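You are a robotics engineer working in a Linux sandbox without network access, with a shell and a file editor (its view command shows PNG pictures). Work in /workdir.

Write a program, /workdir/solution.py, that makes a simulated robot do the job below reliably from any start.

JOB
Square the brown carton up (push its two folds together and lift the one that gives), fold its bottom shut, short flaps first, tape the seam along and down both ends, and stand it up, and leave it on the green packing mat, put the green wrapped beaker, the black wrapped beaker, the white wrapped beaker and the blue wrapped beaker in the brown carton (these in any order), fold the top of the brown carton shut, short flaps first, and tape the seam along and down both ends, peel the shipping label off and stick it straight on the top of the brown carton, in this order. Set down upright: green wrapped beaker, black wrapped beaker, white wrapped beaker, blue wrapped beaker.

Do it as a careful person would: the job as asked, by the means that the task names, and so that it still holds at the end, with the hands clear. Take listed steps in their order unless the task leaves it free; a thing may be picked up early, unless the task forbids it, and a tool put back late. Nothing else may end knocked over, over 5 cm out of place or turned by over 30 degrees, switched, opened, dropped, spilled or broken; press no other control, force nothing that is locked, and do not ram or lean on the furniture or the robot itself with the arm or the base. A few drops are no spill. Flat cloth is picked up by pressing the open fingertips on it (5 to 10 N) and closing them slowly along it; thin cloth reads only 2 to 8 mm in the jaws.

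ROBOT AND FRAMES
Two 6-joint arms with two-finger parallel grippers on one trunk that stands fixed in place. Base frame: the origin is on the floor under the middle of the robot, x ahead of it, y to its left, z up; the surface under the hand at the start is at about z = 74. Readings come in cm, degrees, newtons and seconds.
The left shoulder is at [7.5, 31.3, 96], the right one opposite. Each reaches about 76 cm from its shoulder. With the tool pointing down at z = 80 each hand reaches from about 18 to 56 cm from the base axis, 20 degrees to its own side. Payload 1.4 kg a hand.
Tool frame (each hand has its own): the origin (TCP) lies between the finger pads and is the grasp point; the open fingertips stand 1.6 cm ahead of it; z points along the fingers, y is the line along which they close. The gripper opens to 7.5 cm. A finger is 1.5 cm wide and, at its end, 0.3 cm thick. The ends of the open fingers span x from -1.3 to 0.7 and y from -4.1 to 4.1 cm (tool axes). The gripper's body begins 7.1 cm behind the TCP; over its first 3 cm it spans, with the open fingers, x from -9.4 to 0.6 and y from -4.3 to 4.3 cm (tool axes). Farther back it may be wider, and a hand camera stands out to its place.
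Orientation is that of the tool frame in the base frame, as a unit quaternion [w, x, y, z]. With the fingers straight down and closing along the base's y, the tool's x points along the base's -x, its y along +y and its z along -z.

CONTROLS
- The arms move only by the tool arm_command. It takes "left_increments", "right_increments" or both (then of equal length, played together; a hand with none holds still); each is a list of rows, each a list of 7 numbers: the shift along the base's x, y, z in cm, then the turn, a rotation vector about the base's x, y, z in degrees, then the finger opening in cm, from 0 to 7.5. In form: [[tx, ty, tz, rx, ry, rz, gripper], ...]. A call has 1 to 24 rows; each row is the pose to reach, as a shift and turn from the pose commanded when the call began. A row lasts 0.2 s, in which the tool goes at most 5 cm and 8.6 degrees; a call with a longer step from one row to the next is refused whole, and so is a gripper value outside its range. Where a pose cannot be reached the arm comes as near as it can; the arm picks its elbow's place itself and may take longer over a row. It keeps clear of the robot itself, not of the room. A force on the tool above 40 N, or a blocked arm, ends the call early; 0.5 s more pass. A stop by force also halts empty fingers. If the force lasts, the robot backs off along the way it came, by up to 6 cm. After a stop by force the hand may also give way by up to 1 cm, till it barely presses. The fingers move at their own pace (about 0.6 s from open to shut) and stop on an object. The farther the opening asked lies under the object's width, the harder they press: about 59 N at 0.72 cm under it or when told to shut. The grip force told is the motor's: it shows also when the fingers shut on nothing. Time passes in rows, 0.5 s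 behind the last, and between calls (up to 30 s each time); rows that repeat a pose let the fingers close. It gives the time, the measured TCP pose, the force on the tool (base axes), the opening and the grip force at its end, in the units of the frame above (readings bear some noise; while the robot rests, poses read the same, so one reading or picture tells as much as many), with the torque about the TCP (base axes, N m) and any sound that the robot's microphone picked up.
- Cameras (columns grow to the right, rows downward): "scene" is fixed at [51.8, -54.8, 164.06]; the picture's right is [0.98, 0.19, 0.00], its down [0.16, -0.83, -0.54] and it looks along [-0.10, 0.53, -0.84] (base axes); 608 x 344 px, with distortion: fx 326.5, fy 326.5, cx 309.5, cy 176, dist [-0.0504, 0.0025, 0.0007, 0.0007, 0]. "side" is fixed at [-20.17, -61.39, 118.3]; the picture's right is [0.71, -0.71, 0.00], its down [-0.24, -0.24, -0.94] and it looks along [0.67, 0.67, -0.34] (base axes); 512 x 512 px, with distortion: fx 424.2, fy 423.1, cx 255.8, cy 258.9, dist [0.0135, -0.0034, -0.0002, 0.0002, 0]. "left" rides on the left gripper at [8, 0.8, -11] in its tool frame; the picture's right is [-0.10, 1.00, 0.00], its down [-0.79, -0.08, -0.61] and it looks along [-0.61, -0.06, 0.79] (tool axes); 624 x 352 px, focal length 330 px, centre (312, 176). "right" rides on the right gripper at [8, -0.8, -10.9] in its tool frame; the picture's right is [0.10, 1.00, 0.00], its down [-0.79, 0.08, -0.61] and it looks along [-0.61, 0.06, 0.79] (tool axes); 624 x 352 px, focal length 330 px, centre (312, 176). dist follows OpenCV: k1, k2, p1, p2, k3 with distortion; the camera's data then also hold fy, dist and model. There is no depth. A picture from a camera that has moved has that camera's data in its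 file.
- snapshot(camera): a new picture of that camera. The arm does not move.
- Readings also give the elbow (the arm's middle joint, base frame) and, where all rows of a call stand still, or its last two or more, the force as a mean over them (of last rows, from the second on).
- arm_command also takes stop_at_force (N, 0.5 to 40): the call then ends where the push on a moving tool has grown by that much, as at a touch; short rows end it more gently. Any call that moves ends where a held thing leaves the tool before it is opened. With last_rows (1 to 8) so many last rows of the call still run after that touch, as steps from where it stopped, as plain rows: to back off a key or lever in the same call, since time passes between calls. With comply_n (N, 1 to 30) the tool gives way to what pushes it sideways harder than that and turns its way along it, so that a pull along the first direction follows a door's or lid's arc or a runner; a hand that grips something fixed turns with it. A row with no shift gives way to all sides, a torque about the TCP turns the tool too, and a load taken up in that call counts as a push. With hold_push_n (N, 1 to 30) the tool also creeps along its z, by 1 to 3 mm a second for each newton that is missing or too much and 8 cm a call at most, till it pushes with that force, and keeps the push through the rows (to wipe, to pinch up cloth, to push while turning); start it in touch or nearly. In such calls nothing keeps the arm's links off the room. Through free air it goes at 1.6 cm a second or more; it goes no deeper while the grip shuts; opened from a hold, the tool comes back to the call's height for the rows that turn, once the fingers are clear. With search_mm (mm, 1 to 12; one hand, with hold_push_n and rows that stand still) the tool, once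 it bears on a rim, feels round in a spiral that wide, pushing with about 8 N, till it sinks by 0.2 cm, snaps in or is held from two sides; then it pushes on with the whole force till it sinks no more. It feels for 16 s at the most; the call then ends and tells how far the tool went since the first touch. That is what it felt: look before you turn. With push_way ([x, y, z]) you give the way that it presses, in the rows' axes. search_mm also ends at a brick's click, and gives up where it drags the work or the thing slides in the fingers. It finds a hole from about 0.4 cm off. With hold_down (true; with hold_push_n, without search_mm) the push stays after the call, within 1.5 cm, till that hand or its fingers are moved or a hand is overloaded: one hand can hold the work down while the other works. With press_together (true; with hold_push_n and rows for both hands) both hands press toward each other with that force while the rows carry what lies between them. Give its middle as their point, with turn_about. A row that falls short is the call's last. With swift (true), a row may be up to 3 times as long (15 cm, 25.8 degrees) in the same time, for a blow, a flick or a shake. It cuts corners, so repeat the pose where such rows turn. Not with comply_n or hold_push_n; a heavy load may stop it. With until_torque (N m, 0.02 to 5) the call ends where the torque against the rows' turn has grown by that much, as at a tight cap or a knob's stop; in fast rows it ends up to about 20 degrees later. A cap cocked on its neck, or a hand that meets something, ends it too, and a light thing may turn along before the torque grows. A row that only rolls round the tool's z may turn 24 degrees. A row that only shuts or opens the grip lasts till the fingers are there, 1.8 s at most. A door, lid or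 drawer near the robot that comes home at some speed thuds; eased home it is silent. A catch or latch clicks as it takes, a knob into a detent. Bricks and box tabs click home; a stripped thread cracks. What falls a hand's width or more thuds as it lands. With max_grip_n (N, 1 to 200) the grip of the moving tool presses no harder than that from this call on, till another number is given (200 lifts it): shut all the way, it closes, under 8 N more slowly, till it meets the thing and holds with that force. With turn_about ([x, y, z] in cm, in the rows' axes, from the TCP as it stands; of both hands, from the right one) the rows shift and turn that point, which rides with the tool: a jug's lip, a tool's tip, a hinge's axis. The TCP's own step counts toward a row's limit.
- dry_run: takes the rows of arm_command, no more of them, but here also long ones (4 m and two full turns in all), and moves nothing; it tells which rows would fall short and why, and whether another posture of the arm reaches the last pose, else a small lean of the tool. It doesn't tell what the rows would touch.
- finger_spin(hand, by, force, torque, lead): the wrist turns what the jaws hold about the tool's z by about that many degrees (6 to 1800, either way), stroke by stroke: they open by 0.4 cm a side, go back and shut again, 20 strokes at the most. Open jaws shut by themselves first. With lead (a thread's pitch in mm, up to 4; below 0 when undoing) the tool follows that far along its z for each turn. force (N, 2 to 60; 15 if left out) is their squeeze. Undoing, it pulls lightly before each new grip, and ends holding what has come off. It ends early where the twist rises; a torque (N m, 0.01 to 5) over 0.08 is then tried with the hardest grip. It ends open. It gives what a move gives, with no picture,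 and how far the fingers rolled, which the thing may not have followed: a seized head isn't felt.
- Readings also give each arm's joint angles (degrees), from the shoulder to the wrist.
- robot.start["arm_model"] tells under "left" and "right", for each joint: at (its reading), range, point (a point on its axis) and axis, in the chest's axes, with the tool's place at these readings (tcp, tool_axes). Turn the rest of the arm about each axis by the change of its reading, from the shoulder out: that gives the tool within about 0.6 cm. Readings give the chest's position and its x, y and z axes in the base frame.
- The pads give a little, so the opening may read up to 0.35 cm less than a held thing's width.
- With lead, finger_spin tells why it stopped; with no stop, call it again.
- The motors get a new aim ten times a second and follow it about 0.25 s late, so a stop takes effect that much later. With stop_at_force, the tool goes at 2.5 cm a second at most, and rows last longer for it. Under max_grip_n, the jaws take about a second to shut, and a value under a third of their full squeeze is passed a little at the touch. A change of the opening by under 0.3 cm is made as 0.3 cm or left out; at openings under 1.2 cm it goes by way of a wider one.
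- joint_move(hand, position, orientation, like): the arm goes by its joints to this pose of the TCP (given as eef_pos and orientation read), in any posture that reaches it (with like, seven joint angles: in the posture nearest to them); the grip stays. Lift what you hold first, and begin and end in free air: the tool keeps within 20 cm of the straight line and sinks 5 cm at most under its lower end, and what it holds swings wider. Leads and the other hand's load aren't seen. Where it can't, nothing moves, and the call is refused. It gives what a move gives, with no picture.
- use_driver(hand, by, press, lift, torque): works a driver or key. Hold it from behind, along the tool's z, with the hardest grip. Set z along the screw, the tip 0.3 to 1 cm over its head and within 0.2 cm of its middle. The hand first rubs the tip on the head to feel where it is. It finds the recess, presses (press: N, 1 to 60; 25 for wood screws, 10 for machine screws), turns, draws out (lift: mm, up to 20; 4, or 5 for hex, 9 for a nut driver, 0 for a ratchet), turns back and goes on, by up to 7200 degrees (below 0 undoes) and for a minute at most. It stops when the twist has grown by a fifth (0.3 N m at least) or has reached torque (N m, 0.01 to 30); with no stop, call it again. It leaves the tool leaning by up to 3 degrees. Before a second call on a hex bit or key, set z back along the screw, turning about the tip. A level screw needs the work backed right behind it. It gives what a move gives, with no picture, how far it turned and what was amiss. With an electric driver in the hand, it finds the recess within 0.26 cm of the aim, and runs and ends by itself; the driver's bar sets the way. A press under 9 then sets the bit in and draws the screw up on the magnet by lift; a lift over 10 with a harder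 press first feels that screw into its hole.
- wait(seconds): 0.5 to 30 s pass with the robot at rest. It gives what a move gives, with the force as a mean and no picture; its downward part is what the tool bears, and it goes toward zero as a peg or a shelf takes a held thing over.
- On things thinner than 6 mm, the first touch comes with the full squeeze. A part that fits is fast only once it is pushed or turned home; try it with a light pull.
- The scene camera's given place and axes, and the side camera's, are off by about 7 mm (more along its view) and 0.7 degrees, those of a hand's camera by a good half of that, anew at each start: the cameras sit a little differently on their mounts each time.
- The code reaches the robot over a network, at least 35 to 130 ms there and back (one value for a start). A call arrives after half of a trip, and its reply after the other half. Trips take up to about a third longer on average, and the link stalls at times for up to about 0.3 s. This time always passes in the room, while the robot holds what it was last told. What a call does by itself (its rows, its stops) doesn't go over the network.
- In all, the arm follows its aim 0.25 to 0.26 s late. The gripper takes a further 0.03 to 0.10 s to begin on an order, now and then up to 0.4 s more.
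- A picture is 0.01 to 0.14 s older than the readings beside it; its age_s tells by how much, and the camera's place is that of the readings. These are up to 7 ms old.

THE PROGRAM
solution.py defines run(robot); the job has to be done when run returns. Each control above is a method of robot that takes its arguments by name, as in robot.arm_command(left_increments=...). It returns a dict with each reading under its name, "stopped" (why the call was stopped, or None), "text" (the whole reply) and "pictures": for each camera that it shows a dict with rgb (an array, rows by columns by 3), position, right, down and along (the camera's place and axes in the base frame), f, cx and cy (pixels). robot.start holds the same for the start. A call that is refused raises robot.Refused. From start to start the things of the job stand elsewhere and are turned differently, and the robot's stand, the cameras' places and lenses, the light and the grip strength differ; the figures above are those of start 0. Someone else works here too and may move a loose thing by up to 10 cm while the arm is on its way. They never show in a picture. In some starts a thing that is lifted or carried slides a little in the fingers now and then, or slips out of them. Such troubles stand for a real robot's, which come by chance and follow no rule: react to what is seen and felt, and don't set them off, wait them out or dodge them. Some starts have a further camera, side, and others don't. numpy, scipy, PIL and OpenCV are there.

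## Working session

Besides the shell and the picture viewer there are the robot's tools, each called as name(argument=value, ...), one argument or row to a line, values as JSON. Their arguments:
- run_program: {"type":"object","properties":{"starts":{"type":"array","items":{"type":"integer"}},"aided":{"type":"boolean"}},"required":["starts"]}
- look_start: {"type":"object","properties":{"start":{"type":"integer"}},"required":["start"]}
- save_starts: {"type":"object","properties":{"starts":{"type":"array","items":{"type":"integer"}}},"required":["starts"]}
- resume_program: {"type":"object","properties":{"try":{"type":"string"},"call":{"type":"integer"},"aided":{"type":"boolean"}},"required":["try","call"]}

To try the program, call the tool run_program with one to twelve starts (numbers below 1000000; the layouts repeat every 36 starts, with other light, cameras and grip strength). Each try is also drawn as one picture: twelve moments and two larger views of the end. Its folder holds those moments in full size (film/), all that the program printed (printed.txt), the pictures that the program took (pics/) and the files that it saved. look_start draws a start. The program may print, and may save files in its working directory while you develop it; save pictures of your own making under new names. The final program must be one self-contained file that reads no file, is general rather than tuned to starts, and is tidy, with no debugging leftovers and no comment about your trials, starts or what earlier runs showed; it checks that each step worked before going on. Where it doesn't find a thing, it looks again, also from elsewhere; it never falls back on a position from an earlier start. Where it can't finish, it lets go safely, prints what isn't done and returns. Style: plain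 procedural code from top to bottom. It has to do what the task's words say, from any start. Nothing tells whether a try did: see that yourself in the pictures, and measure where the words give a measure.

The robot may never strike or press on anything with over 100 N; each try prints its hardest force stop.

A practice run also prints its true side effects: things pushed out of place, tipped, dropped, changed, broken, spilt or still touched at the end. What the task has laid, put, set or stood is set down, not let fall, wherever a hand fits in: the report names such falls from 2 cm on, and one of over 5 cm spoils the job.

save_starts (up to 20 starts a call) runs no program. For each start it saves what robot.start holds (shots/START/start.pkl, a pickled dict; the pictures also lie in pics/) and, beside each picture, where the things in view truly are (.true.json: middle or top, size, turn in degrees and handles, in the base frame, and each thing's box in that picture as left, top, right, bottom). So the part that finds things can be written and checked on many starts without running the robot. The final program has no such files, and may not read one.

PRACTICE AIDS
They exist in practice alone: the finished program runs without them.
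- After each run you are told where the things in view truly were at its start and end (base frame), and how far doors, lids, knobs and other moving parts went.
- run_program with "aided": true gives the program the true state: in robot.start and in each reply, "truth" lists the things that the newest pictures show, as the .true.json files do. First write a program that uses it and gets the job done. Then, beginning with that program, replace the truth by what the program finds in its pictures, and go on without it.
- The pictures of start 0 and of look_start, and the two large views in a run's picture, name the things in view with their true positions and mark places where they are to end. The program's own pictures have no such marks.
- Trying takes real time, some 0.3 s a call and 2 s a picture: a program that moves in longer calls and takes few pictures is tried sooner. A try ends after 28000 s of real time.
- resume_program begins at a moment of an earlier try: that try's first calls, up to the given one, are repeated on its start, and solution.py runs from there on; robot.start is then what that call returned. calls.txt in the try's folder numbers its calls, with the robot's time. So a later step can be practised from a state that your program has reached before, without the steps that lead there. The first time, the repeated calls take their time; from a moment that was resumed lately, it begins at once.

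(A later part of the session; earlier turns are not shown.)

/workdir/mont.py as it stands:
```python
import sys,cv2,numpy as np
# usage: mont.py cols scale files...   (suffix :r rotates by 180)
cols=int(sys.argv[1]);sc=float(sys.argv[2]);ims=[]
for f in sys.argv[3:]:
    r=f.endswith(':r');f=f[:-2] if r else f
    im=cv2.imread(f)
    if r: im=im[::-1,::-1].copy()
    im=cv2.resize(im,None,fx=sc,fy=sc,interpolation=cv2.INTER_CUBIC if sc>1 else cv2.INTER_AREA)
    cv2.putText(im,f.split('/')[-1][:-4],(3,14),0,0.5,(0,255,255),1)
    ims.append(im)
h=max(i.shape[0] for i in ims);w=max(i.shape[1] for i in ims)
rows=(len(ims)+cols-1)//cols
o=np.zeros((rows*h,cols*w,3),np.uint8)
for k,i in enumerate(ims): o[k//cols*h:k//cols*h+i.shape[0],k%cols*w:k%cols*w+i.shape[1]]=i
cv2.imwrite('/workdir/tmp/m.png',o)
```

View /workdir/tmp/m.png

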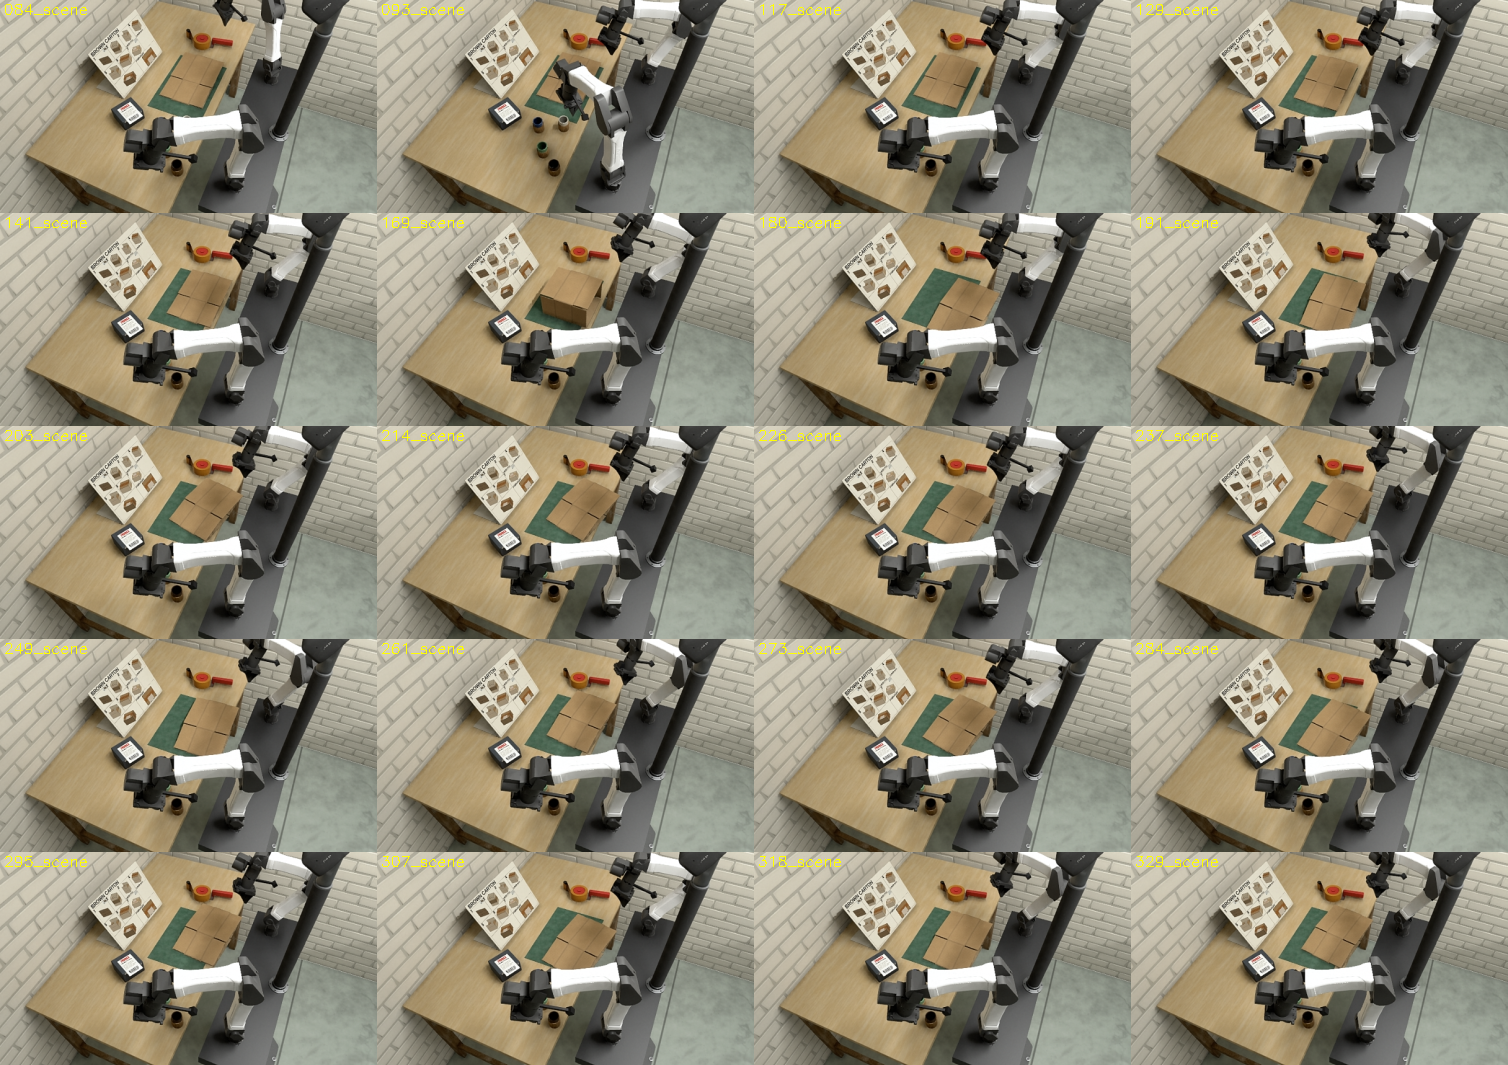

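```bash
cd /workdir; cat src/see.py; cat src/match.py
```

```text
# ---------------------------------------------------------------- pictures

def as_view(camera, pic):
    """A picture with its camera; a hand camera's place follows from the joints and the calibration."""
    view = {"name": camera, "rgb": pic["rgb"], "f": vec(pic["f"], pic.get("fy", pic["f"])), "mid": vec(pic["cx"] - 0.5, pic["cy"] - 0.5),
            "dist": np.array(pic.get("dist", np.zeros(5)), float), "at": np.array(pic["position"], float),
            "axes": np.column_stack([pic["right"], pic["down"], pic["along"]])}
    view["soft"] = cv2.GaussianBlur(pic["rgb"].astype(np.float32), (0, 0), 0.8) * S["gains"].get(camera, 1)
    if camera in SIDE:
        p, R = np.array(S["now"][camera + "_eef_pos"]), from_quat(S["now"][camera + "_orientation"])
        view["on_tool"] = (R.T @ (view["at"] - p), R.T @ view["axes"])
        view["q"] = joints(camera) + sag(camera, joints(camera))
        view["width"] = width(camera)
        place_view(view, S["offset"][camera], S["shift"][camera], S["mount"][camera])
    elif camera in S.get("fixed", {}):
        view["at"], view["axes"] = S["fixed"][camera]
    return view


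def place_view(view, offset, shift, mount):
    p, R = forward(view["name"], view["q"] + offset)[:2]
    view["tool"] = (p + shift, R)
    view["at"] = p + shift + R @ (view["on_tool"][0] + mount[:3])
    view["axes"] = R @ from_rotvec(mount[3:]) @ view["on_tool"][1]


def balance(views):
    """Takes each camera's colour cast out of these pictures and all later ones, by the tint of wood and card."""
    for camera in {view["name"] for view in views}:
        own = [view for view in views if view["name"] == camera]
        r, g, b = np.vstack([view["soft"][::4, ::4].reshape(-1, 3) for view in own]).T + 1
        warm = (r > 1.05 * g) & (r < 1.7 * g) & (g > 1.17 * b) & (g < 2 * b) & (g > 70) & (r < 250)
        if warm.mean() > 0.05:
            gains = np.float32([1.19 / np.median((r / g)[warm]), 1, 0.69 / np.median((b / g)[warm])])
            S["gains"][camera] = S["gains"].get(camera, 1) * gains
            for view in own:
                view["soft"] *= gains


def look(camera):
    reply = S["robot"].snapshot(camera=camera)
    return as_view(camera, reply["pictures"][camera])


def project(view, points):
    """Pixels of points; those behind the camera land far outside the picture."""
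    local = (np.asarray(points, float) - view["at"]) @ view["axes"]
    xy = local[..., :2] / np.maximum(local[..., 2:], 0.01)
    if view["dist"].any():
        k1, k2, p1, p2, _ = view["dist"]
        x, y = xy[..., 0], xy[..., 1]
        r2 = np.minimum(x * x + y * y, 2.5)
        gain = 1 + k1 * r2 + k2 * r2 * r2
        xy = np.stack([x * gain + 2 * p1 * x * y + p2 * (r2 + 2 * x * x), y * gain + p1 * (r2 + 2 * y * y) + 2 * p2 * x * y], -1)
    return xy * view["f"] + view["mid"]


def local_rays(view, pixels):
    xy = (np.asarray(pixels, float).reshape(-1, 2) - view["mid"]) / view["f"]
    if view["dist"].any() and len(xy):
        xy = cv2.undistortPoints(xy[:, None], np.eye(3), view["dist"])[:, 0]
    return np.column_stack([xy, np.ones(len(xy))])


def on_plane(view, pixels, z):
    rays = local_rays(view, pixels) @ view["axes"].T
    return view["at"] + rays * ((z - view["at"][2]) / np.minimum(rays[:, 2], -1e-3))[:, None]


def inside(view, pixels, margin=2):
    rows, cols = view["rgb"].shape[:2]
    return (pixels[..., 0] >= margin) & (pixels[..., 1] >= margin) & (pixels[..., 0] < cols - 1 - margin) & (pixels[..., 1] < rows - 1 - margin)


def sample(image, pixels):
    """Values of an image at pixels of any shape."""
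    flat = np.clip(pixels.reshape(-1, 2), -10, 5000).astype(np.float32)
    count = len(flat)
    flat = np.vstack([flat, np.zeros((-count % 1024 + 1024, 2), np.float32)]).reshape(-1, 1024, 2)
    out = cv2.remap(image, flat[..., 0], flat[..., 1], cv2.INTER_LINEAR, borderMode=cv2.BORDER_REPLICATE)
    return out.reshape(-1, *image.shape[2:])[:count].reshape(*pixels.shape[:-1], *image.shape[2:])


def gripper_mask(view):
    """The part of a hand camera's picture that its own gripper covers."""
    if "mask" not in view:
        mask = np.zeros(view["rgb"].shape[:2], np.uint8)
        if view["name"] in SIDE:
            p, R = view["tool"]
            half = view["width"] / 2
            parts = [[(x, s * (half + y), z) for x, y, z in FINGER] for s in (-1, 1)]
            parts.append([(x, y, -6.3) for x in (-9.5, 1.2) for y in (-6.5, 6.5)] + [(1.2, y, -7.5) for y in (-6.5, 6.5)])
            for part in parts:
                hull = cv2.convexHull(np.clip(project(view, p + np.array(part) @ R.T), -2000, 2000).astype(np.int32))
                cv2.fillConvexPoly(mask, hull, 1)
            mask = cv2.dilate(mask, np.ones((7, 7), np.uint8))
        view["mask"] = mask
    return view["mask"]


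def view_pose(camera_at, target, camera_side):
    """A tool pose that puts the hand camera at a place, with the target in the clear part of its picture."""
    R = frame(np.asarray(target, float) - camera_at, camera_side) @ rot(EY, 26)
    return np.asarray(camera_at, float) - R @ vec(8, 0, -11), R


def azimuth(hand, point):
    return float(np.degrees(np.arctan2(point[1] - 30 * SIDE[hand], point[0] - 6)))


def vantage(hand, target, swerve=0.0, distance=42.0):
    """A pose from which a hand camera looks down at a target, clear of the robot and above all that stands on the table."""
    def option(slope, turn):
        way = rot(EZ, azimuth(hand, target) + swerve + turn) @ rot(EY, slope) @ EX
        eye = target - max(distance, (106 - target[2]) / -way[2]) * way
        tool = view_pose(eye, target, way * vec(-1, -1, 0))
        return min(spare(hand, tool), 12) - abs(slope - 56) / 8 - abs(turn) / 12 - max(16 - eye[0], 0), tool
    return max((option(slope, turn) for slope in range(32, 89, 4) for turn in range(-90, 91, 15)), key=lambda o: o[0])[1]


def inspect(target, hands=SIDE, swerve=0.0, distance=42.0):
    """Pictures of a place from one hand after the other."""
    views = []
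    for hand in hands:
        swing(**{**{h: HOME for h in hands}, hand: vantage(hand, target, swerve, distance)}, grips={hand: 0})
        views.append(look(hand))
    return views


# ---------------------------------------------------------------- fitting models of the things to pictures

def edge_maps(view):
    """For eight directions, how plainly an edge runs that way at each pixel."""
    log = np.log(view["soft"] + 25)
    dx, dy = cv2.Sobel(log, -1, 1, 0, scale=0.125), cv2.Sobel(log, -1, 0, 1, scale=0.125)
    xx, xy, yy = (cv2.GaussianBlur((a * b).sum(2), (0, 0), 0.7) for a, b in ((dx, dx), (dx, dy), (dy, dy)))
    level = cv2.dilate(np.sqrt(xx + yy), np.ones((5, 5), np.uint8)) + 0.02
    maps = []
    for a in np.arange(8) * np.pi / 8:
        along = np.abs(xx * np.cos(a) ** 2 + xy * np.sin(2 * a) + yy * np.sin(a) ** 2)
        maps.append(np.maximum(np.sqrt(np.abs(xx + yy - along)) - 1.4 * np.sqrt(along), 0) / level)
    return np.array(maps, np.float32)


def colour_map(view, colour):
    """From -1 to 1, how much each pixel speaks for a thing of this colour."""
    r, g, b = np.moveaxis(view["soft"] + 6, -1, 0)
    brown = (r > 1.08 * g) & (g > 1.15 * b) & (r < 1.9 * g)
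    if colour == "card":
        pixels = np.mgrid[:r.shape[1]:4, :r.shape[0]:4].T
        ground = (on_plane(view, pixels + 1.5, MAT_Z) - vec(*S["mat"][:2], 0)).reshape(*pixels.shape[:2], 3)
        on_mat = cv2.resize((np.abs(ground[..., :2]) < MAT_HALF[:2]).all(2).astype(np.float32), r.shape[::-1])
        return on_mat * brown - mat_green(view)
    light, grey = g / np.percentile(g, 80), (r < 1.4 * b) & (g < 1.35 * b) & (b < 1.15 * r)
    masks = {"red": r > 2 * g, "orange": (r > 1.25 * g) & (g > 2.1 * b), "brown": brown, "steel": grey, "paper": grey & (light > 0.7), "dark": (r < 1.15 * b) & (light < 0.55),
             "green": (r < 0.85 * g) & (b < 0.95 * g), "blue": b > 1.2 * g, "black": (light < 0.33) & (b < 1.15 * g) & (g < 1.1 * r),
             "white": (r < 1.6 * b) & (g < 1.4 * b) & (b < 1.1 * r) & (r > 0.95 * g) & (light > 0.36)}
    return 2 * masks[colour].astype(np.float32) - 1


def evidence(view, kind, slack):
    """The edge maps or a colour map, blank where the gripper is and on a border. Edges are widened by so many pixels, and count less among clutter."""
    if (kind, slack) not in view:
        seen = 1 - gripper_mask(view)
        if kind == "edges":
            if "edges" not in view:
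                view["edges"] = edge_maps(view) * seen
            wide = [cv2.GaussianBlur(cv2.dilate(m, np.ones((2 * slack + 1,) * 2, np.uint8)), (0, 0), 0.5 + slack / 2) for m in view["edges"]]
            maps = np.array([m - 0.8 * cv2.blur(m, (8 * slack + 21,) * 2) for m in wide])
        else:
            maps = colour_map(view, kind)[None]
        view[kind, slack] = np.pad(np.rint(100 * maps * seen).astype(np.int8), ((0, 0), (1, 1), (1, 1)))
    return view[kind, slack]


def look_up(maps, layers, pixels):
    cols, rows = (np.clip(pixels[..., k] + 1.5, 0, maps.shape[2 - k] - 1).astype(int) for k in (0, 1))
    return maps[layers, rows, cols] / 100


def line(a, b, spacing=1.2):
    """Points along an edge, each with the edge's direction."""
    count = max(2, round(np.linalg.norm(np.subtract(b, a)) / spacing))
    return np.array([np.append(p, unit(np.subtract(b, a))) for p in np.linspace(a, b, 2 * count + 1)[1::2]])


def outline(*corners, spacing=1.2):
    return np.vstack([line(a, b, spacing) for a, b in zip(corners, corners[1:] + corners[:1])])


def ring(centre, radius, count=24):
    return np.array([np.append(centre + radius * rot(EZ, a) @ EX, rot(EZ, a) @ EY) for a in np.arange(count) * 360 / count])


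def patch(corner, a, b, spacing=3.0):
    """Points spread over a parallelogram."""
    s, t = (np.linspace(0, 1, 2 * max(1, round(np.linalg.norm(side) / spacing)) + 1)[1::2] for side in (a, b))
    return (corner + s[:, None, None] * np.asarray(a) + t[None, :, None] * np.asarray(b)).reshape(-1, 3)


def in_sight(points, eye, panels):
    """Which points no panel, given as a corner and two sides, hides from an eye."""
    clear = np.ones(len(points), bool)
    for corner, a, b in panels:
        into = np.linalg.inv(np.column_stack([a, b, unit(np.cross(a, b))]))
        p, e = (points - corner) @ into.T, into @ (eye - corner)
        cut = p[:, :2] + (e[:2] - p[:, :2]) * (p[:, 2] / (p[:, 2] - e[2] + 1e-9))[:, None]
        clear &= ~((p[:, 2] * e[2] < 0) & (np.abs(p[:, 2]) > 0.25) & (np.abs(cut - 0.5) < 0.51).all(1))
    return clear


def fitness(views, model, places, heading, slack):
    """How well a model fits the pictures at each of these places, give or take so many cm: one row for its edges and one for its colours."""
    R, middle = rot(EZ, heading), places.mean(0)
    total, count = np.zeros((2, len(places))), np.full((2, 1), 1e-6)
    for view in views:
        eye = (view["at"] - middle) @ R
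        for kind, points in model["parts"].items():
            points = points[in_sight(points[:, :3], eye, model["panels"])]
            at = places[:, None] + points[:, :3] @ R.T
            pixels = project(view, at)
            if kind == "edges":
                way = project(view, at + 0.3 * points[:, 3:] @ R.T) - pixels
                layers = np.rint(np.arctan2(way[..., 1], way[..., 0]) * 8 / np.pi).astype(int) % 8
                total[0] += look_up(evidence(view, kind, int(slack * view["f"][0] / max(25, np.linalg.norm(eye)))), layers, pixels).sum(1)
            else:
                total[1] += look_up(evidence(view, kind, 0), 0, pixels).sum(1)
            count[int(kind != "edges")] += len(points)
    return total / count


def best_poses(views, model, near, heading, reach, swivel, step, turn, count=1):
    """The best few unlike poses on a grid round a place and a heading, each with its score."""
    steps = np.arange(-round(reach / step), round(reach / step) + 1) * step
    places = near + np.array([(x, y, 0) for x in steps for y in steps])
    headings = heading + np.arange(-round(swivel / turn), round(swivel / turn) + 1) * turn
    scores = np.array([vec(1, model["tint"]) @ fitness(views, model, places, h, 0.55 * step) for h in headings])
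    found = []
    for _ in range(count):
        i, k = np.unravel_index(scores.argmax(), scores.shape)
        found.append((scores[i, k], places[k], headings[i]))
        scores[np.ix_(np.abs(wrap(headings - headings[i])) < 3.5 * turn, np.linalg.norm(places - places[k], axis=1) < 2.5 * step)] = -9
    return found


def refine(views, model, place, heading, steps=(0.6, 0.25, 0.1)):
    for step in steps:
        score, place, heading = best_poses(views, model, place, heading, 2 * step, 8 * step * model["turns"], step, 4 * step)[0]
    return score, place, heading


def locate(views, model, near, heading, reach, swivel):
    """The score, place and heading with which a model fits best, within so many cm and degrees of where it is expected."""
    rough = best_poses(views, model, near, heading, reach, swivel, 1.3, 6, 4)
    _, place, heading = max((refine(views, model, *pose[1:], (0.6, 0.35)) for pose in rough), key=lambda pose: pose[0])
    fits = [refine([view], model, place, heading, (0.3, 0.12)) for view in views]
    weights = [max(fit[0] - 0.15, 0.001) * (1 if view["name"] in SIDE else 0.6) for view, fit in zip(views, fits)]
    return [np.average([fit[k] for fit in fits], axis=0, weights=weights) for k in range(3)]


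def flat_model():
    z = 0.9
    slots = [line((s * 5, y, z), (s * 12.2, y, z), 0.9) for s in (-1, 1) for y in (3.25, 3.7)]
    rim = outline((-12.6, -18.7, z), (12.6, -18.7, z), (12.6, 18.6, z), (-12.6, 18.6, z))
    return {"parts": {"edges": np.vstack([rim] + slots), "card": patch(vec(-12.6, -18.7, z), 25.2 * EX, 37.3 * EY, 2.5)}, "panels": [], "tint": 0.4, "turns": 1}


def carton_model(tilt, bottom, top, skew=0.0):
    """The open carton resting on the mat, tilted forward about its length from upright.

    bottom and top give the angles of the left, right, near and far flap, as they lie when it stands upright."""
    across = rot(EZ, skew) @ EX
    sides = [(EY, across, 11.25, 7.6, 4.7), (-EY, across, 11.25, 7.6, 4.7), (-across, EY, 7.75, 11.1, 5.1), (across, EY, 7.75, 11.1, 5.1)]
    panels, edges = [], []
    for k, (out, along, far, half, high) in enumerate(sides):
        panels.append((far * out - half * along - high * EZ, 2 * half * along, 2 * high * EZ))
        edges += [line(far * out + s * 11.25 * EY - high * EZ, far * out + s * 11.25 * EY + high * EZ) for s in (-1, 1) if k > 1]
        for end, angle in ((-1, bottom[k]), (1, top[k])):
            a = np.radians(angle)
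            hinge, span, flap = far * out - (half - 0.2) * along + end * (high + 0.15 * np.sin(a)) * EZ, (2 * half - 0.4) * along, 7.5 * (end * EZ * np.cos(a) - out * np.sin(a))
            panels.append((hinge, span, flap))
            free = [line(hinge, hinge + flap), line(hinge + span, hinge + span + flap), line(hinge + flap, hinge + span + flap)]
            edges += free[:2 if angle == 90 else 3] + [line(hinge, hinge + span)] * (angle > 30)
    R = rot(EY, tilt)
    lift = -min((np.array([c, c + a, c + b, c + a + b]) @ R[2]).min() for c, a, b in panels) * EZ
    edges = np.vstack(edges)
    edges = np.column_stack([edges[:, :3] @ R.T + lift, edges[:, 3:] @ R.T])
    panels = [(R @ c + lift, R @ a, R @ b) for c, a, b in panels]
    return {"parts": {"edges": edges, "card": np.vstack([patch(*p, 4.0) for p in panels])}, "panels": panels, "tint": 0.4, "turns": 1}


def gun_model(side=1):
    """The gun with its roll up, or for side -1 with its plate up."""
    handle = np.vstack([line((-14.5, y, z), (-2.7, y, z), 0.7) for y in (-2.6 * side, -0.7 * side) for z in (-1.3, 1.3)])
    red = handle[::2, :3] * vec(1, 0.75, 0.75) - 0.41 * side * EY
    if side > 0:
        parts = {"edges": np.vstack([handle, ring(HUB, 3.7, 28), ring(HUB, 5.4, 28)]), "orange": ring(HUB, 4.6, 16)[:, :3],
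                 "red": np.vstack([red, ring(HUB, 3, 16)[:, :3], ring(HUB, 1.5, 8)[:, :3]])}
    else:
        plate = outline(*[(x, y, 2.8) for x, y in ((-3.9, 3.4), (13.5, 4.6), (6.2, -2.9), (-3.9, -2))], spacing=0.8)
        parts = {"edges": np.vstack([handle, plate, ring(HUB * vec(1, -1, 1), 5.4, 28)[16:27]]), "red": red,
                 "orange": ring(HUB * vec(1, -1, 1), 4.6, 28)[17:26, :3], "steel": patch(vec(-3, -1.2, 2.8), 9 * EX, 4 * EY, 1.5)}
    return {"parts": parts, "panels": [], "tint": 0.6, "turns": 1}


def label_model(on_feeder=True):
    parts = {"edges": outline(*[LABEL_HALF * vec(x, y, 0) for x, y in ((-1, -1), (1, -1), (1, 1), (-1, 1))], spacing=0.6),
             "paper": patch(-LABEL_HALF, 11.4 * EX, 7.6 * EY, 1.0)}
    if on_feeder:
        parts["dark"] = np.vstack([patch(vec(-2.5, y, -0.3), 10.5 * EX, 1.2 * EY, 0.8) for y in (-5.5, 4.3)] + [patch(vec(6.2, -4, -0.3), 1.8 * EX, 8 * EY, 0.8)])
    return {"parts": parts, "panels": [], "tint": 0.6, "turns": 1}


def beaker_model(colour, whole):
    """A beaker's rim, or all of it as it looks from along its x axis."""
    def side(radius, heights):
        return np.array([radius * rot(EZ, a) @ EX + z * EZ for a in (-50, -25, 0, 25, 50) for z in heights])

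    rim = BEAKER_HEIGHT * EZ
    parts = {"edges": np.vstack([ring(rim, 2.3), ring(rim, 1.85)]), colour: np.vstack([ring(rim, 2.05, 16), ring(rim, 1.4, 8)])[:, :3]}
    if whole:
        arcs = np.vstack([ring(z * EZ, BEAKER_RADIUS - 0.05) for z in (0.1, 5.1)])
        parts["edges"] = np.vstack([parts["edges"], arcs[arcs[:, 0] > 0.5]] + [line((0.2, y, 0.3), (0.2, y, 4.8), 0.6) for y in (-2.6, 2.6)])
        parts.update({colour: np.vstack([ring(rim, 2.05, 16)[:, :3], side(2.25, (6.1, 6.7))]), "brown": side(2.6, (1, 2.5, 4))})
    return {"parts": parts, "panels": [], "tint": 0.3, "turns": 0}
```

```bash
cd /workdir; cat exp/all.py; cat exp/dev.py; cat mk.py; cat runs/103_start177/pics/167_*.json runs/103_start177/pics/168_*.json | head -c 900; ls runs/103_start177/pics | grep -E "^1[67]" | grep png | tr '\n' ' '
```

```text
FIRST,LAST=0,99
DATA=[]; ERR={}
def pack(v):
    if "packed" not in v:
        d={k:v[k] for k in ("name","f","mid","dist","at","axes","on_tool","q","width","tool") if k in v}; d["png"]=cv2.imencode(".jpg",v["rgb"],[1,96,cv2.IMWRITE_JPEG_SAMPLING_FACTOR,cv2.IMWRITE_JPEG_SAMPLING_FACTOR_444])[1]; v["packed"]=d
    return v["packed"]
def plain(x): return [plain(y) for y in x if not(isinstance(y,dict) and "parts" in y)] if isinstance(x,(tuple,list)) else x
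def note(name,views,found):
    if FAKE: return
    T={}
    for v,n,t in VIEWS[-4:]:
        if any(v is w for w in views) or not views: T.update({x["name"]:x for x in (t["things"] if isinstance(t,dict) else t)})
    if T: S["robot"].truth=list(T.values())
    del VIEWS[:-4]
    T=truth(); box={k:v for k,v in S.get("box",{}).items() if k!="model"}
    DATA.append(dict(kind=name,views=[pack(v) for v in views],found=plain(found),truth=T,mat=S["mat"].copy(),box=box,call=S["robot"].n,pose={h:pose(h) for h in SIDE}))
    f=lambda v:"["+" ".join("%.1f"%x for x in v)+"]"
    if name=="carton":
        msg="%s%s h%.0f s%d q%.2f"%(found[3],f(found[1][:2]),found[2],found[4],found[0])
        try:
            c,B,th=true_box(); e=(found[1]-c)[:2]; msg+=" e"+f(e)+" dh%.0f th%.0f "%(wrap(2*(found[2]-heading_of(B[:,0])))/2,th)
            if "half" in found[3] or "ajar" in found[3]: msg+=flaps("b" if "bottom" in found[3] else "t")
        except Exception: pass
        print(" ",msg)
    elif name=="tape gun" and (found[0]<0.55 or found[3]<0): print("  gun q%.2f"%found[0],f(found[1][:2]),"h%.0f"%found[2],found[3])
    elif name=="tape": print("  tape"," ".join("%.2f"%x for x in found))
    elif name=="in hand": print("slide%.1f"%found[0],end=" ")
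    elif name=="label on top": print("  label q%.2f"%found[0],f((found[1]-S["box"]["at"])@rot(EZ,S["box"]["heading"])),"%.0f"%(found[2]-S["box"]["heading"]))
def fake_perception():
    G=globals(); T=FAKET
    def fc(near,heading,*shapes,**k):
        sh=shapes[0]
        if "box" not in S: c=T["brown carton"]; near,heading=vec(*c["centre"][:2],MAT_Z)+7.5*rot(EZ,c["yaw"])@EX,c["yaw"]+90
        elif shapes==("flat",): near,heading=S["place"]["flat"],0.
        elif sh=="flat": sh="lying"; near=near+2*EY
        inspect(vec(near[0],near[1],82),SIDE,0,44); S["views"]=[]
        S["box"]=dict(at=vec(near[0],near[1],MAT_Z),heading=heading,shape=sh,skew=0,model=None); return S["box"]
    def fb(cs): [inspect(vec(x,y,79),[h],distance=44) for h,x,y in SWEEP if "beakers" not in S]; swing(left=HOME,right=HOME); S.setdefault("beakers",{c:vec(*T[c+" wrapped beaker"]["centre"][:2],TABLE_Z) for c in cs})
    def f1(h,c): inspect(S["beakers"][c]+5*EZ,[h],0,32); return S["beakers"][c]
    def fg(): inspect(S["gun"][0],["right"]); return S["gun"]
    def fl(near,d): inspect(near,["left"],0,d); S["label"]=vec(*T["shipping label"]["centre"]),T["shipping label"]["yaw"]+90; return S["label"]
    G.update(find_carton=fc,find_beakers=fb,find_beaker=f1,find_gun=fg,find_label=fl,confirm=lambda *a:0,confirm_beaker=lambda *a:0,tape_shows=lambda h:1,label_on_top=lambda h:0,gun_slide=lambda g:0)
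def run(robot):
    dev_begin(robot)
    if FAKE: fake_perception()
    try:
        for k in range(S.get("stage",0),min(LAST+1,len(STAGES))):
            STAGES[k][0](); S["stage"]=k+1; S.pop("views",0); save("s%d"%(k+1))
            if k==0 and not FAKE and truth().get("green packing mat"): print("off",S["mat"][:2]-truth()["green packing mat"]["top"][:2])
        print("ALL DONE t=%.0f"%S["now"]["time"])
    except Exception as e:
        import traceback; print("FAILED",repr(e),[(f.name,f.lineno) for f in traceback.extract_tb(e.__traceback__)][1:6])
    if not FAKE: pickle.dump(DATA,open("data.pkl","wb"))
    quiet()


# ---- dev helpers
import pickle, base64, zlib
class Counter:
    def __init__(self, robot, n): self.r = robot; self.n = n; self.start = robot.start; self.Refused = robot.Refused; self.truth = robot.start.get("truth", []); self.log = []
    def __getattr__(self, name):
        f = getattr(self.r, name)
        def call(**kw):
            out = f(**kw); self.n += 1
            if "truth" in out: self.truth = out["truth"]
            if name in ("arm_command","wait") and not out.get("stopped") and "left_ft_torque" in out:
                self.log.append({h:(S["sent"][h].copy(),S["drag"][h].copy(),np.delete(np.array(out[h+"_joint angles"],float),2),np.append(out[h+"_ft_force"],out[h+"_ft_torque"])) for h in SIDE})
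            extra = [l for l in out["text"].split("\n") if not l.startswith(("time", "left_", "right_", "chest", "taken", "stops so far", "left joints", "right joints"))]
            if extra and extra[0].startswith("heard") and len(extra)==1: print("#%d:%s"%(self.n,extra[0][7:].replace(", ","").replace("rip","r")),end=" ")
            elif extra: print("   #%d" % self.n, " / ".join(extra).replace("hand out of reach, approached as far as the arm can","SHORT")[:200])
            return out
        return call

def dev_begin(robot):
    if STATE:
        all_=[pickle.loads(zlib.decompress(base64.b64decode(s))) for s in STATES]
        def far(d):
            if len(all_)==1 or FAKE: return 0
            if "left_eef_pos" in robot.start: return sum(np.abs(np.array(d["now"][h+"_eef_pos"])-robot.start[h+"_eef_pos"]).sum() for h in SIDE)
            return min(np.linalg.norm(np.array(d["now"][h+"_eef_pos"])+from_quat(d["now"][h+"_orientation"])@vec(8,0.8*SIDE[h],-11)-p["position"]) if h in SIDE else 0 for h,p in robot.start["pictures"].items())
        print("state match",[round(float(far(d)),1) for d in all_])
        S.update(min(all_,key=far))
        S["robot"] = Counter(robot, S.pop("calls")); S.setdefault("holding",None); S.setdefault("gains",{}); S["heard"]=set(); S.setdefault("unsure",set())
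        if "left_eef_pos" in robot.start: S["now"] = robot.start
        if "sent" not in S:
            S["sent"]=dict(S["aim"]);S["goal"]=dict(S["aim"]);S["push"]={h:np.zeros(6) for h in SIDE};S["drag"]={h:np.zeros(6) for h in SIDE}
        return True
    begin(Counter(robot, 0))
    return False

def save(tag):
    d = {k: v for k, v in S.items() if k not in ("robot","views")}
    d["now"] = {k: v for k, v in S["now"].items() if k != "pictures"}
    d["calls"] = S["robot"].n
    pickle.dump(d, open("state_%s.pkl" % tag, "wb"))
    print("[%s %d]"%(tag, d["calls"]),end=" ")

def truth():
    t = S["robot"].truth
    t = t["things"] if isinstance(t, dict) else t
    return {x["name"].replace("brown carton ", ""): x for x in t}

def gauge():
    M = np.array(truth()["green packing mat"]["top"])[:2]
    d = np.append(M - S["mat"][:2], 0)
    for h in SIDE: S["shift"][h] = S["shift"][h] + d
    S["fixed"] = {k: (a + d, b) for k, (a, b) in S["fixed"].items()}
    S["mat"][:2] = M

def rep(tag=""):
    T = truth()
    try: c, R, th = true_box(); c = "c%s u%s w%s" % (c.round(1), R[:, 0].round(2), R[:, 2].round(2))
    except Exception: c = "?"
    print("  T", tag, "t=%.0f" % S["now"]["time"], c, " ".join("%s=%.0f" % ("".join(w[0] for w in n.split()[:2]), x["now"]) for n, x in sorted(T.items()) if "now" in x))

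def st(tag="", hands=SIDE):
    f = lambda v: "[" + " ".join("%.1f" % x for x in v) + "]"
    print("  S", tag, " | ".join("%s p%s e%s F%s w%.1f" % (h[0], f(pose(h)[0]), f(pose(h)[0] - aim(h)[0]), f(S["now"][h + "_ft_force"]), width(h)) for h in hands))

def shot(*cams):
    for c in cams or ("scene", "side"):
        if c in S["robot"].start["pictures"] or c in ("scene", "left", "right") or S.get("has_side"):
            look(c)

def quiet():
    pickle.dump(S["robot"].log,open("log.pkl","wb")); print(" " * 2500)
def heading_of(u): return float(np.degrees(np.arctan2(u[1], u[0]))) + 90
def rw():
    T=truth(); return T["right wall"]["now"] if "right wall" in T else T["left wall"]["now"] if "left wall" in T else 180-T["back wall"]["now"]
def true_box():
    """centre, [u,v,w] with w toward the bottom flaps, wall angle"""
    T=truth(); th=rw(); a=np.radians(th); d=vec(np.cos(a),np.sin(a),0); n=vec(np.sin(a),-np.cos(a),0)
    mid={"front":-7.5*d-0.175*EY,"back":7.5*d+0.175*EY,"right":11*EX+0.175*n,"left":-11*EX-0.175*n}
    A=[];B=[]
    for k,m in mid.items():
        x=T.get("brown carton" if k=="front" else k+" wall")
        if x: A.append(m);B.append(x["centre"])
        for e,sg in (("bottom",1),("top",-1)):
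            x=T.get("%s %s flap"%(k,e))
            if x: A.append(m+sg*EZ*(5.1 if k in("front","back") else 4.7));B.append(x["pivot"])
    A=np.array(A);B=np.array(B,float)
    R=Rot.align_vectors(B-B.mean(0),A-A.mean(0))[0].as_matrix()
    return B.mean(0)-R@A.mean(0),R,th
VIEWS=[]
_look=look
def look(camera):
    v=_look(camera); VIEWS.append((v,S["robot"].n,S["robot"].truth)); return v
def dump():
    keep=("name","f","mid","dist","at","axes","on_tool","q","width","tool")
    pickle.dump({"views":[({k:v[k] for k in keep if k in v},n,t) for v,n,t in VIEWS],"S":{k:v for k,v in S.items() if k not in("robot","now")}},open("views.pkl","wb"))
FAKE=False
DEBUG=True
def box(c,yaw=-88):
    if FAKE: return vec(*c),rot(EZ,yaw)@EX
    c,B,th=true_box(); u=unit(B[:,0]*vec(1,1,0)); return c,u*np.sign(-u[1])
def top_of(c0=(43,-6,86.8),h0=18):
    if FAKE: return vec(*c0)+5.1*EZ,h0
    c,u=box(c0); return c+5.1*EZ,heading_of(u)
def flaps(e="b"):
    T=truth(); return " ".join("%s=%.0f"%(n[0],T[n]["now"]) for n in sorted(T) if n.endswith(("bottom flap" if e=="b" else "top flap")))
def rp(tag,e="b",hands=SIDE):
    c,B,th=true_box(); u=unit(B[:,0]*vec(1,1,0)); u*=np.sign(-u[1]); up=B[:,2]*np.sign(B[2,2])
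    f = lambda v: "[" + " ".join("%.1f" % x for x in v) + "]"
    print(" ",tag,"c",f(c),"h%.0f tilt%.0f th%.0f"%(heading_of(u),np.degrees(np.arccos(min(1,up[2]))),th),flaps(e),"|"," ".join("%s e%s F%s"%(h[0],f(pose(h)[0]-aim(h)[0]),f(S["now"][h+"_ft_force"])) for h in hands))
def flap_at(name,p):
    """radius and stand-off of a point on a flap"""
    if name not in truth(): return "?"
    x=truth()[name]; piv=np.array(x["pivot"]); d=np.array(x["centre"])-piv
    c,B,th=true_box(); ax=B[:,0] if name.startswith(("front","back")) else B[:,1]
    d=unit(d-ax*(d@ax)); n=np.cross(ax,d); n*=np.sign(n@(piv-c))
    return "r%.1f o%.1f"%((p-piv)@d,(p-piv)@n)
def true_gun(c=(50.5,-42.4,76.9),yaw=5):
    g=None if FAKE else truth().get("red tape gun")
    if g: c,yaw=g["centre"],g["yaw"]
    return vec(*c),rot(EZ,yaw)
def others():
    for n,x in truth().items():
        if "tape" in n: print("    ",{k:v for k,v in x.items() if k not in("box","size")})
def gun_tools(c0=(41,-8,86.8),h0=15):
    rev=gun_grip(-5.0,20,True)
    top,h=top_of(c0,h0); way=rot(EZ,h)@EY; top=top+0.17*EZ; side=np.cross(way,EZ)
    def w(u,z,a,fu=0,fz=0): return holding(upright_gun(top+u*way+z*EZ,way,a),rev,1,fu*way+fz*EZ)
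    def tell(tag,see=True):
        c,A=held_gun(rev); d=c+A@ROLLER-top
        print(tag,"u%.1f s%.1f z%.1f a%.0f"%(d@way,d@side,d[2],np.degrees(np.arctan2(-A[:,0]@way,-A[2,0]))),"F %.1f %.1f %.1f"%tuple(np.array([way,side,EZ])@S["now"]["right_ft_force"]),end=" ")
        if not FAKE:
            if see: look("scene")
            rp("",hands=())
    return top,h,way,w,tell
def watch(hand,cam,tgt,low=84):
    best=None
    for roll in range(-180,180,10):
        p,R=view_pose(cam,tgt,rot(tgt-cam,roll)@EZ); q,room=solve(hand,p,R)
        z=min((p+R@vec(*x))[2] for x in ((0,0,1.6),(-9.4,0,-7),(9,0,-11)))
        sc=min(room,12)+min(z-low,0)*10-np.abs(q-joints(hand)).max()/50
        if best is None or sc>best[0]: best=(sc,p,R)
    if best[0]<3: print("poor view",best[0])
    swing(**{hand:best[1:]},grips={hand:7.5})
def beaker(n,default=(39.5,22.9)):
    x=None if FAKE else truth().get(n+" wrapped beaker")
    return vec(*(x["centre"][:2] if x else default),74.0)
def bk(tag,n,hand):
    if FAKE: return
    look("side"); x=truth().get(n+" wrapped beaker")
    print("  ",tag,(np.array(x["centre"]),x["tilt"],"rel",pose(hand)[1].T@(x["centre"]-pose(hand)[0])) if x else "?","w%.2f"%width(hand),"e",pose(hand)[0]-aim(hand)[0])
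HOOK=[None]
def mark(tag):
    if HOOK[0] and not FAKE: HOOK[0](tag)
import sys,base64,zlib,pickle,glob,py_compile
# mk.py exp_file [run_dir tag]...
mods=open('/workdir/src/ORDER').read().split()
src=''.join(open(f'/workdir/src/{m}.py').read() for m in mods)
states=[]
for run,tag in zip(sys.argv[2::2],sys.argv[3::2]):
    d=sorted(glob.glob(f"/workdir/runs/{run}*"))[0]
    raw=open(f'{d}/state_{tag}.pkl','rb').read()
    states.append(base64.b64encode(zlib.compress(raw)).decode());print('resume',d.split('/')[-1],'call',pickle.loads(raw)['calls'])
src+=f'\nSTATES = {states!r}\nSTATE = STATES[0] if STATES else ""\n'+open('/workdir/exp/dev.py').read()+'\n'+open(sys.argv[1]).read()
open('/workdir/solution.py','w').write(src);py_compile.compile('/workdir/solution.py',doraise=True)
{"position": [12.04, -35.19, 110.18], "right": [-0.5337, 0.8447, -0.041], "down": [0.397, 0.293, 0.8698], "along": [0.7467, 0.4479, -0.4918], "f": 329.8, "cx": 312.0, "cy": 176.0, "age_s": 0.031}166_left.png 168_right.png 169_scene.png 171_left.png 172_right.png 173_scene.png 177_left.png 179_right.png cat: 'runs/103_start177/pics/167_*.json': No such file or directory
```

```bash
cd /workdir; sed 's/^FIRST,LAST=0,99/FIRST,LAST=0,0/' exp/all.py > exp/first.py; python3 mk.py exp/first.py; cat runs/103_start145/printed.txt;  P=runs/103_start145/pics; python3 mont.py 3 0.8 $(ls $P/*right.png | tail -9)
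```

```text
Hitch: the fingers missed the black beaker
Hitch: the tape gun slipped out
Stopped: the tape gun is not to be seen lying on the table.
Not done: putting the tape gun back and the carton straight on the mat.
```

run_program(
  starts=[145,148,177],
  aided=true,
)

```text
start 145: the program ran to its end; ended at 129 s after 71 calls; force stops 0; side effects: none; picture: runs/104_start145/film.png
truly, at the start (base frame, cm): brown carton middle [45.6, -1.2, 74.4], turned -87.0 degrees; green packing mat top [42.5, -5.0, 74.2], turned -90.0 degrees; green wrapped beaker middle [39.5, 22.9, 77.6], turned 113.0 degrees; brown carton inside top [41.1, -1.4, 82.0], turned -87.0 degrees; black wrapped beaker middle [30.7, 34.4, 77.6], turned -84.0 degrees; white wrapped beaker middle [49.7, 40.9, 77.6], turned -169.0 degrees; blue wrapped beaker middle [38.9, 33.4, 77.6], turned 131.0 degrees; shipping label middle [60.2, 26.6, 81.5], turned -99.0 degrees; brown carton left bottom flap middle [37.0, 2.0, 75.0], turned to 0.0 degrees (shut 90.0, open 0.0); brown carton front bottom flap middle [36.7, -1.6, 74.4], turned to 0.0 degrees (shut 90.0, open 0.0); brown carton back bottom flap middle [37.4, -16.5, 75.3], turned to 0.0 degrees (shut 90.0, open 0.0); brown carton left wall middle [45.4, 2.3, 75.0], turned to 2.0 degrees (shut 90.0, open 0.0); brown carton right bottom flap middle [38.0, -20.0, 74.6], turned to -0.0 degrees (shut 90.0, open 0.0); brown carton back wall middle [46.3, -16.1, 75.3], turned to 178.0 degrees (shut 90.0, open 0.0); brown carton right wall middle [46.5, -19.7, 74.6], turned to 2.0 degrees (shut 90.0, open 0.0); brown carton left top flap middle [53.9, 2.7, 75.0], turned to 0.0 degrees (shut 90.0, open 0.0)
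truly, at the end (base frame, cm): brown carton middle [45.6, -1.2, 74.4], turned -87.0 degrees; green packing mat top [42.5, -5.0, 74.2], turned -90.0 degrees; green wrapped beaker middle [39.5, 22.9, 77.6], turned 113.0 degrees; brown carton inside top [41.1, -1.4, 82.0], turned -87.0 degrees; black wrapped beaker middle [30.7, 34.4, 77.6], turned -84.0 degrees; white wrapped beaker middle [49.7, 40.9, 77.6], turned -169.0 degrees; blue wrapped beaker middle [38.9, 33.4, 77.6], turned 131.0 degrees; shipping label middle [60.2, 26.6, 81.5], turned -99.0 degrees; brown carton back bottom flap middle [37.4, -16.5, 75.3], turned to 0.0 degrees (shut 90.0, open 0.0); brown carton right bottom flap middle [38.0, -20.0, 74.6], turned to -0.0 degrees (shut 90.0, open 0.0); brown carton back wall middle [46.3, -16.1, 75.3], turned to 178.0 degrees (shut 90.0, open 0.0); brown carton front bottom flap middle [36.7, -1.6, 74.4], turned to 0.0 degrees (shut 90.0, open 0.0); brown carton right wall middle [46.5, -19.7, 74.6], turned to 2.0 degrees (shut 90.0, open 0.0); brown carton left bottom flap middle [37.0, 2.0, 75.0], turned to 0.0 degrees (shut 90.0, open 0.0); brown carton left wall middle [45.4, 2.3, 75.0], turned to 2.0 degrees (shut 90.0, open 0.0); brown carton back top flap middle [55.2, -15.7, 75.3], turned to 0.0 degrees (shut 90.0, open 0.0)
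truly, parts that move: brown carton left bottom flap turns from 90 (shut) to 0 (open) degrees: 0 at the start, 0 to 0 on the way, 0 at the end; brown carton front bottom flap turns from 90 (shut) to 0 (open) degrees: 0 at the start, 0 to 0 on the way, 0 at the end; brown carton back bottom flap turns from 90 (shut) to 0 (open) degrees: 0 at the start, 0 to 0 on the way, 0 at the end; brown carton left wall turns from 90 (shut) to 0 (open) degrees: 2 at the start, 2 to 2 on the way, 2 at the end; brown carton right bottom flap turns from 90 (shut) to 0 (open) degrees: -0 at the start, -0 to -0 on the way, -0 at the end; brown carton back wall turns from 90 (shut) to 0 (open) degrees: 178 at the start, 178 to 178 on the way, 178 at the end; brown carton right wall turns from 90 (shut) to 0 (open) degrees: 2 at the start, 2 to 2 on the way, 2 at the end; brown carton left top flap turns from 90 (shut) to 0 (open) degrees: 0 at the start, 0 to 0 on the way, 0 at the end

start 148: the program ran to its end; ended at 141 s after 72 calls; force stops 0; side effects: none; picture: runs/104_start148/film.png
truly, at the start (base frame, cm): brown carton middle [54.8, -16.4, 74.4], turned -94.0 degrees; green packing mat top [52.5, -20.0, 74.2], turned -90.0 degrees; green wrapped beaker middle [37.1, 3.9, 77.7], turned -51.0 degrees; brown carton inside top [50.4, -16.0, 82.0], turned -94.0 degrees; black wrapped beaker middle [42.7, 23.9, 77.6], turned 112.0 degrees; white wrapped beaker middle [47.4, 8.2, 77.6], turned 161.0 degrees; blue wrapped beaker middle [56.5, 12.5, 77.6], turned 42.0 degrees; shipping label middle [68.7, 16.4, 81.5], turned -54.0 degrees; brown carton left bottom flap middle [46.6, -12.2, 75.0], turned to 0.0 degrees (shut 90.0, open 0.0); brown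 carton front bottom flap middle [46.0, -15.7, 74.4], turned to 0.0 degrees (shut 90.0, open 0.0); brown carton left wall middle [55.1, -12.8, 75.0], turned to 2.0 degrees (shut 90.0, open 0.0); brown carton back bottom flap middle [44.9, -30.6, 75.3], turned to 0.0 degrees (shut 90.0, open 0.0); brown carton right bottom flap middle [45.0, -34.2, 74.6], turned to -0.0 degrees (shut 90.0, open 0.0); brown carton back wall middle [53.7, -31.3, 75.3], turned to 178.0 degrees (shut 90.0, open 0.0); brown carton left top flap middle [63.6, -13.5, 75.0], turned to 0.0 degrees (shut 90.0, open 0.0); brown carton right wall middle [53.5, -34.8, 74.6], turned to 2.0 degrees (shut 90.0, open 0.0)
truly, at the end (base frame, cm): brown carton middle [54.8, -16.4, 74.4], turned -94.0 degrees; green packing mat top [52.5, -20.0, 74.2], turned -90.0 degrees; green wrapped beaker middle [37.1, 3.9, 77.7], turned -51.0 degrees; brown carton inside top [50.4, -16.0, 82.0], turned -94.0 degrees; black wrapped beaker middle [42.7, 23.9, 77.6], turned 112.0 degrees; white wrapped beaker middle [47.4, 8.2, 77.6], turned 161.0 degrees; blue wrapped beaker middle [56.5, 12.5, 77.6], turned 42.0 degrees; shipping label middle [68.7, 16.4, 81.5], turned -54.0 degrees; brown carton back bottom flap middle [44.9, -30.6, 75.3], turned to 0.0 degrees (shut 90.0, open 0.0); brown carton right bottom flap middle [45.0, -34.2, 74.6], turned to -0.0 degrees (shut 90.0, open 0.0); brown carton front bottom flap middle [46.0, -15.7, 74.4], turned to 0.0 degrees (shut 90.0, open 0.0); brown carton left bottom flap middle [46.6, -12.2, 75.0], turned to 0.0 degrees (shut 90.0, open 0.0); brown carton back wall middle [53.7, -31.3, 75.3], turned to 178.0 degrees (shut 90.0, open 0.0); brown carton right wall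 middle [53.5, -34.8, 74.6], turned to 2.0 degrees (shut 90.0, open 0.0); brown carton left wall middle [55.1, -12.8, 75.0], turned to 2.0 degrees (shut 90.0, open 0.0); brown carton back top flap middle [62.6, -32.0, 75.3], turned to 0.0 degrees (shut 90.0, open 0.0)
truly, parts that move: brown carton left bottom flap turns from 90 (shut) to 0 (open) degrees: 0 at the start, 0 to 0 on the way, 0 at the end; brown carton front bottom flap turns from 90 (shut) to 0 (open) degrees: 0 at the start, 0 to 0 on the way, 0 at the end; brown carton left wall turns from 90 (shut) to 0 (open) degrees: 2 at the start, 2 to 2 on the way, 2 at the end; brown carton back bottom flap turns from 90 (shut) to 0 (open) degrees: 0 at the start, 0 to 0 on the way, 0 at the end; brown carton right bottom flap turns from 90 (shut) to 0 (open) degrees: -0 at the start, -0 to -0 on the way, -0 at the end; brown carton back wall turns from 90 (shut) to 0 (open) degrees: 178 at the start, 178 to 178 on the way, 178 at the end; brown carton left top flap turns from 90 (shut) to 0 (open) degrees: 0 at the start, 0 to 0 on the way, 0 at the end; brown carton right wall turns from 90 (shut) to 0 (open) degrees: 2 at the start, 2 to 2 on the way, 2 at the end

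start 177: the program ran to its end; ended at 138 s after 76 calls; force stops 0; side effects: none; picture: runs/104_start177/film.png
truly, at the start (base frame, cm): brown carton middle [47.4, -18.3, 74.4], turned -89.0 degrees; green packing mat top [47.5, -20.0, 74.2], turned -90.0 degrees; green wrapped beaker middle [40.6, 23.1, 77.6], turned 6.0 degrees; brown carton inside top [43.0, -18.3, 82.0], turned -89.0 degrees; black wrapped beaker middle [32.1, 29.1, 77.6], turned -173.0 degrees; white wrapped beaker middle [37.6, 6.1, 77.6], turned 152.0 degrees; blue wrapped beaker middle [48.6, 11.6, 77.6], turned -164.0 degrees; shipping label middle [64.6, 13.3, 81.5], turned -116.0 degrees; brown carton left bottom flap middle [38.9, -14.8, 75.0], turned to 0.0 degrees (shut 90.0, open 0.0); brown carton front bottom flap middle [38.5, -18.4, 74.4], turned to 0.0 degrees (shut 90.0, open 0.0); brown carton left wall middle [47.4, -14.8, 75.0], turned to 2.0 degrees (shut 90.0, open 0.0); brown carton back bottom flap middle [38.7, -33.4, 75.3], turned to 0.0 degrees (shut 90.0, open 0.0); brown carton right bottom flap middle [39.1, -36.9, 74.6], turned to -0.0 degrees (shut 90.0, open 0.0); brown carton left top flap middle [55.9, -14.7, 75.0], turned to 0.0 degrees (shut 90.0, open 0.0); brown carton back wall middle [47.6, -33.3, 75.3], turned to 178.0 degrees (shut 90.0, open 0.0); brown carton front top flap middle [56.3, -18.2, 74.4], turned to 0.0 degrees (shut 90.0, open 0.0)
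truly, at the end (base frame, cm): brown carton middle [47.4, -18.3, 74.4], turned -89.0 degrees; green packing mat top [47.5, -20.0, 74.2], turned -90.0 degrees; green wrapped beaker middle [40.6, 23.1, 77.6], turned 6.0 degrees; brown carton inside top [43.0, -18.3, 82.0], turned -89.0 degrees; black wrapped beaker middle [32.1, 29.1, 77.6], turned -173.0 degrees; white wrapped beaker middle [37.6, 6.1, 77.6], turned 152.0 degrees; blue wrapped beaker middle [48.6, 11.6, 77.6], turned -164.0 degrees; shipping label middle [64.6, 13.3, 81.5], turned -116.0 degrees; brown carton back bottom flap middle [38.7, -33.4, 75.3], turned to 0.0 degrees (shut 90.0, open 0.0); brown carton front bottom flap middle [38.5, -18.4, 74.4], turned to 0.0 degrees (shut 90.0, open 0.0); brown carton left bottom flap middle [38.9, -14.8, 75.0], turned to 0.0 degrees (shut 90.0, open 0.0); brown carton right bottom flap middle [39.1, -36.9, 74.6], turned to -0.0 degrees (shut 90.0, open 0.0); brown carton back wall middle [47.6, -33.3, 75.3], turned to 178.0 degrees (shut 90.0, open 0.0); brown carton left wall middle [47.4, -14.8, 75.0], turned to 2.0 degrees (shut 90.0, open 0.0); brown carton right wall middle [47.6, -36.8, 74.6], turned to 2.0 degrees (shut 90.0, open 0.0); brown carton back top flap middle [56.5, -33.2, 75.3], turned to 0.0 degrees (shut 90.0, open 0.0)
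truly, parts that move: brown carton left bottom flap turns from 90 (shut) to 0 (open) degrees: 0 at the start, 0 to 0 on the way, 0 at the end; brown carton front bottom flap turns from 90 (shut) to 0 (open) degrees: 0 at the start, 0 to 0 on the way, 0 at the end; brown carton left wall turns from 90 (shut) to 0 (open) degrees: 2 at the start, 2 to 2 on the way, 2 at the end; brown carton back bottom flap turns from 90 (shut) to 0 (open) degrees: 0 at the start, 0 to 0 on the way, 0 at the end; brown carton right bottom flap turns from 90 (shut) to 0 (open) degrees: -0 at the start, -0 to -0 on the way, -0 at the end; brown carton left top flap turns from 90 (shut) to 0 (open) degrees: 0 at the start, 0 to 0 on the way, 0 at the end; brown carton back wall turns from 90 (shut) to 0 (open) degrees: 178 at the start, 178 to 178 on the way, 178 at the end; brown carton front top flap turns from 90 (shut) to 0 (open) degrees: 0 at the start, 0 to 0 on the way, 0 at the end
```

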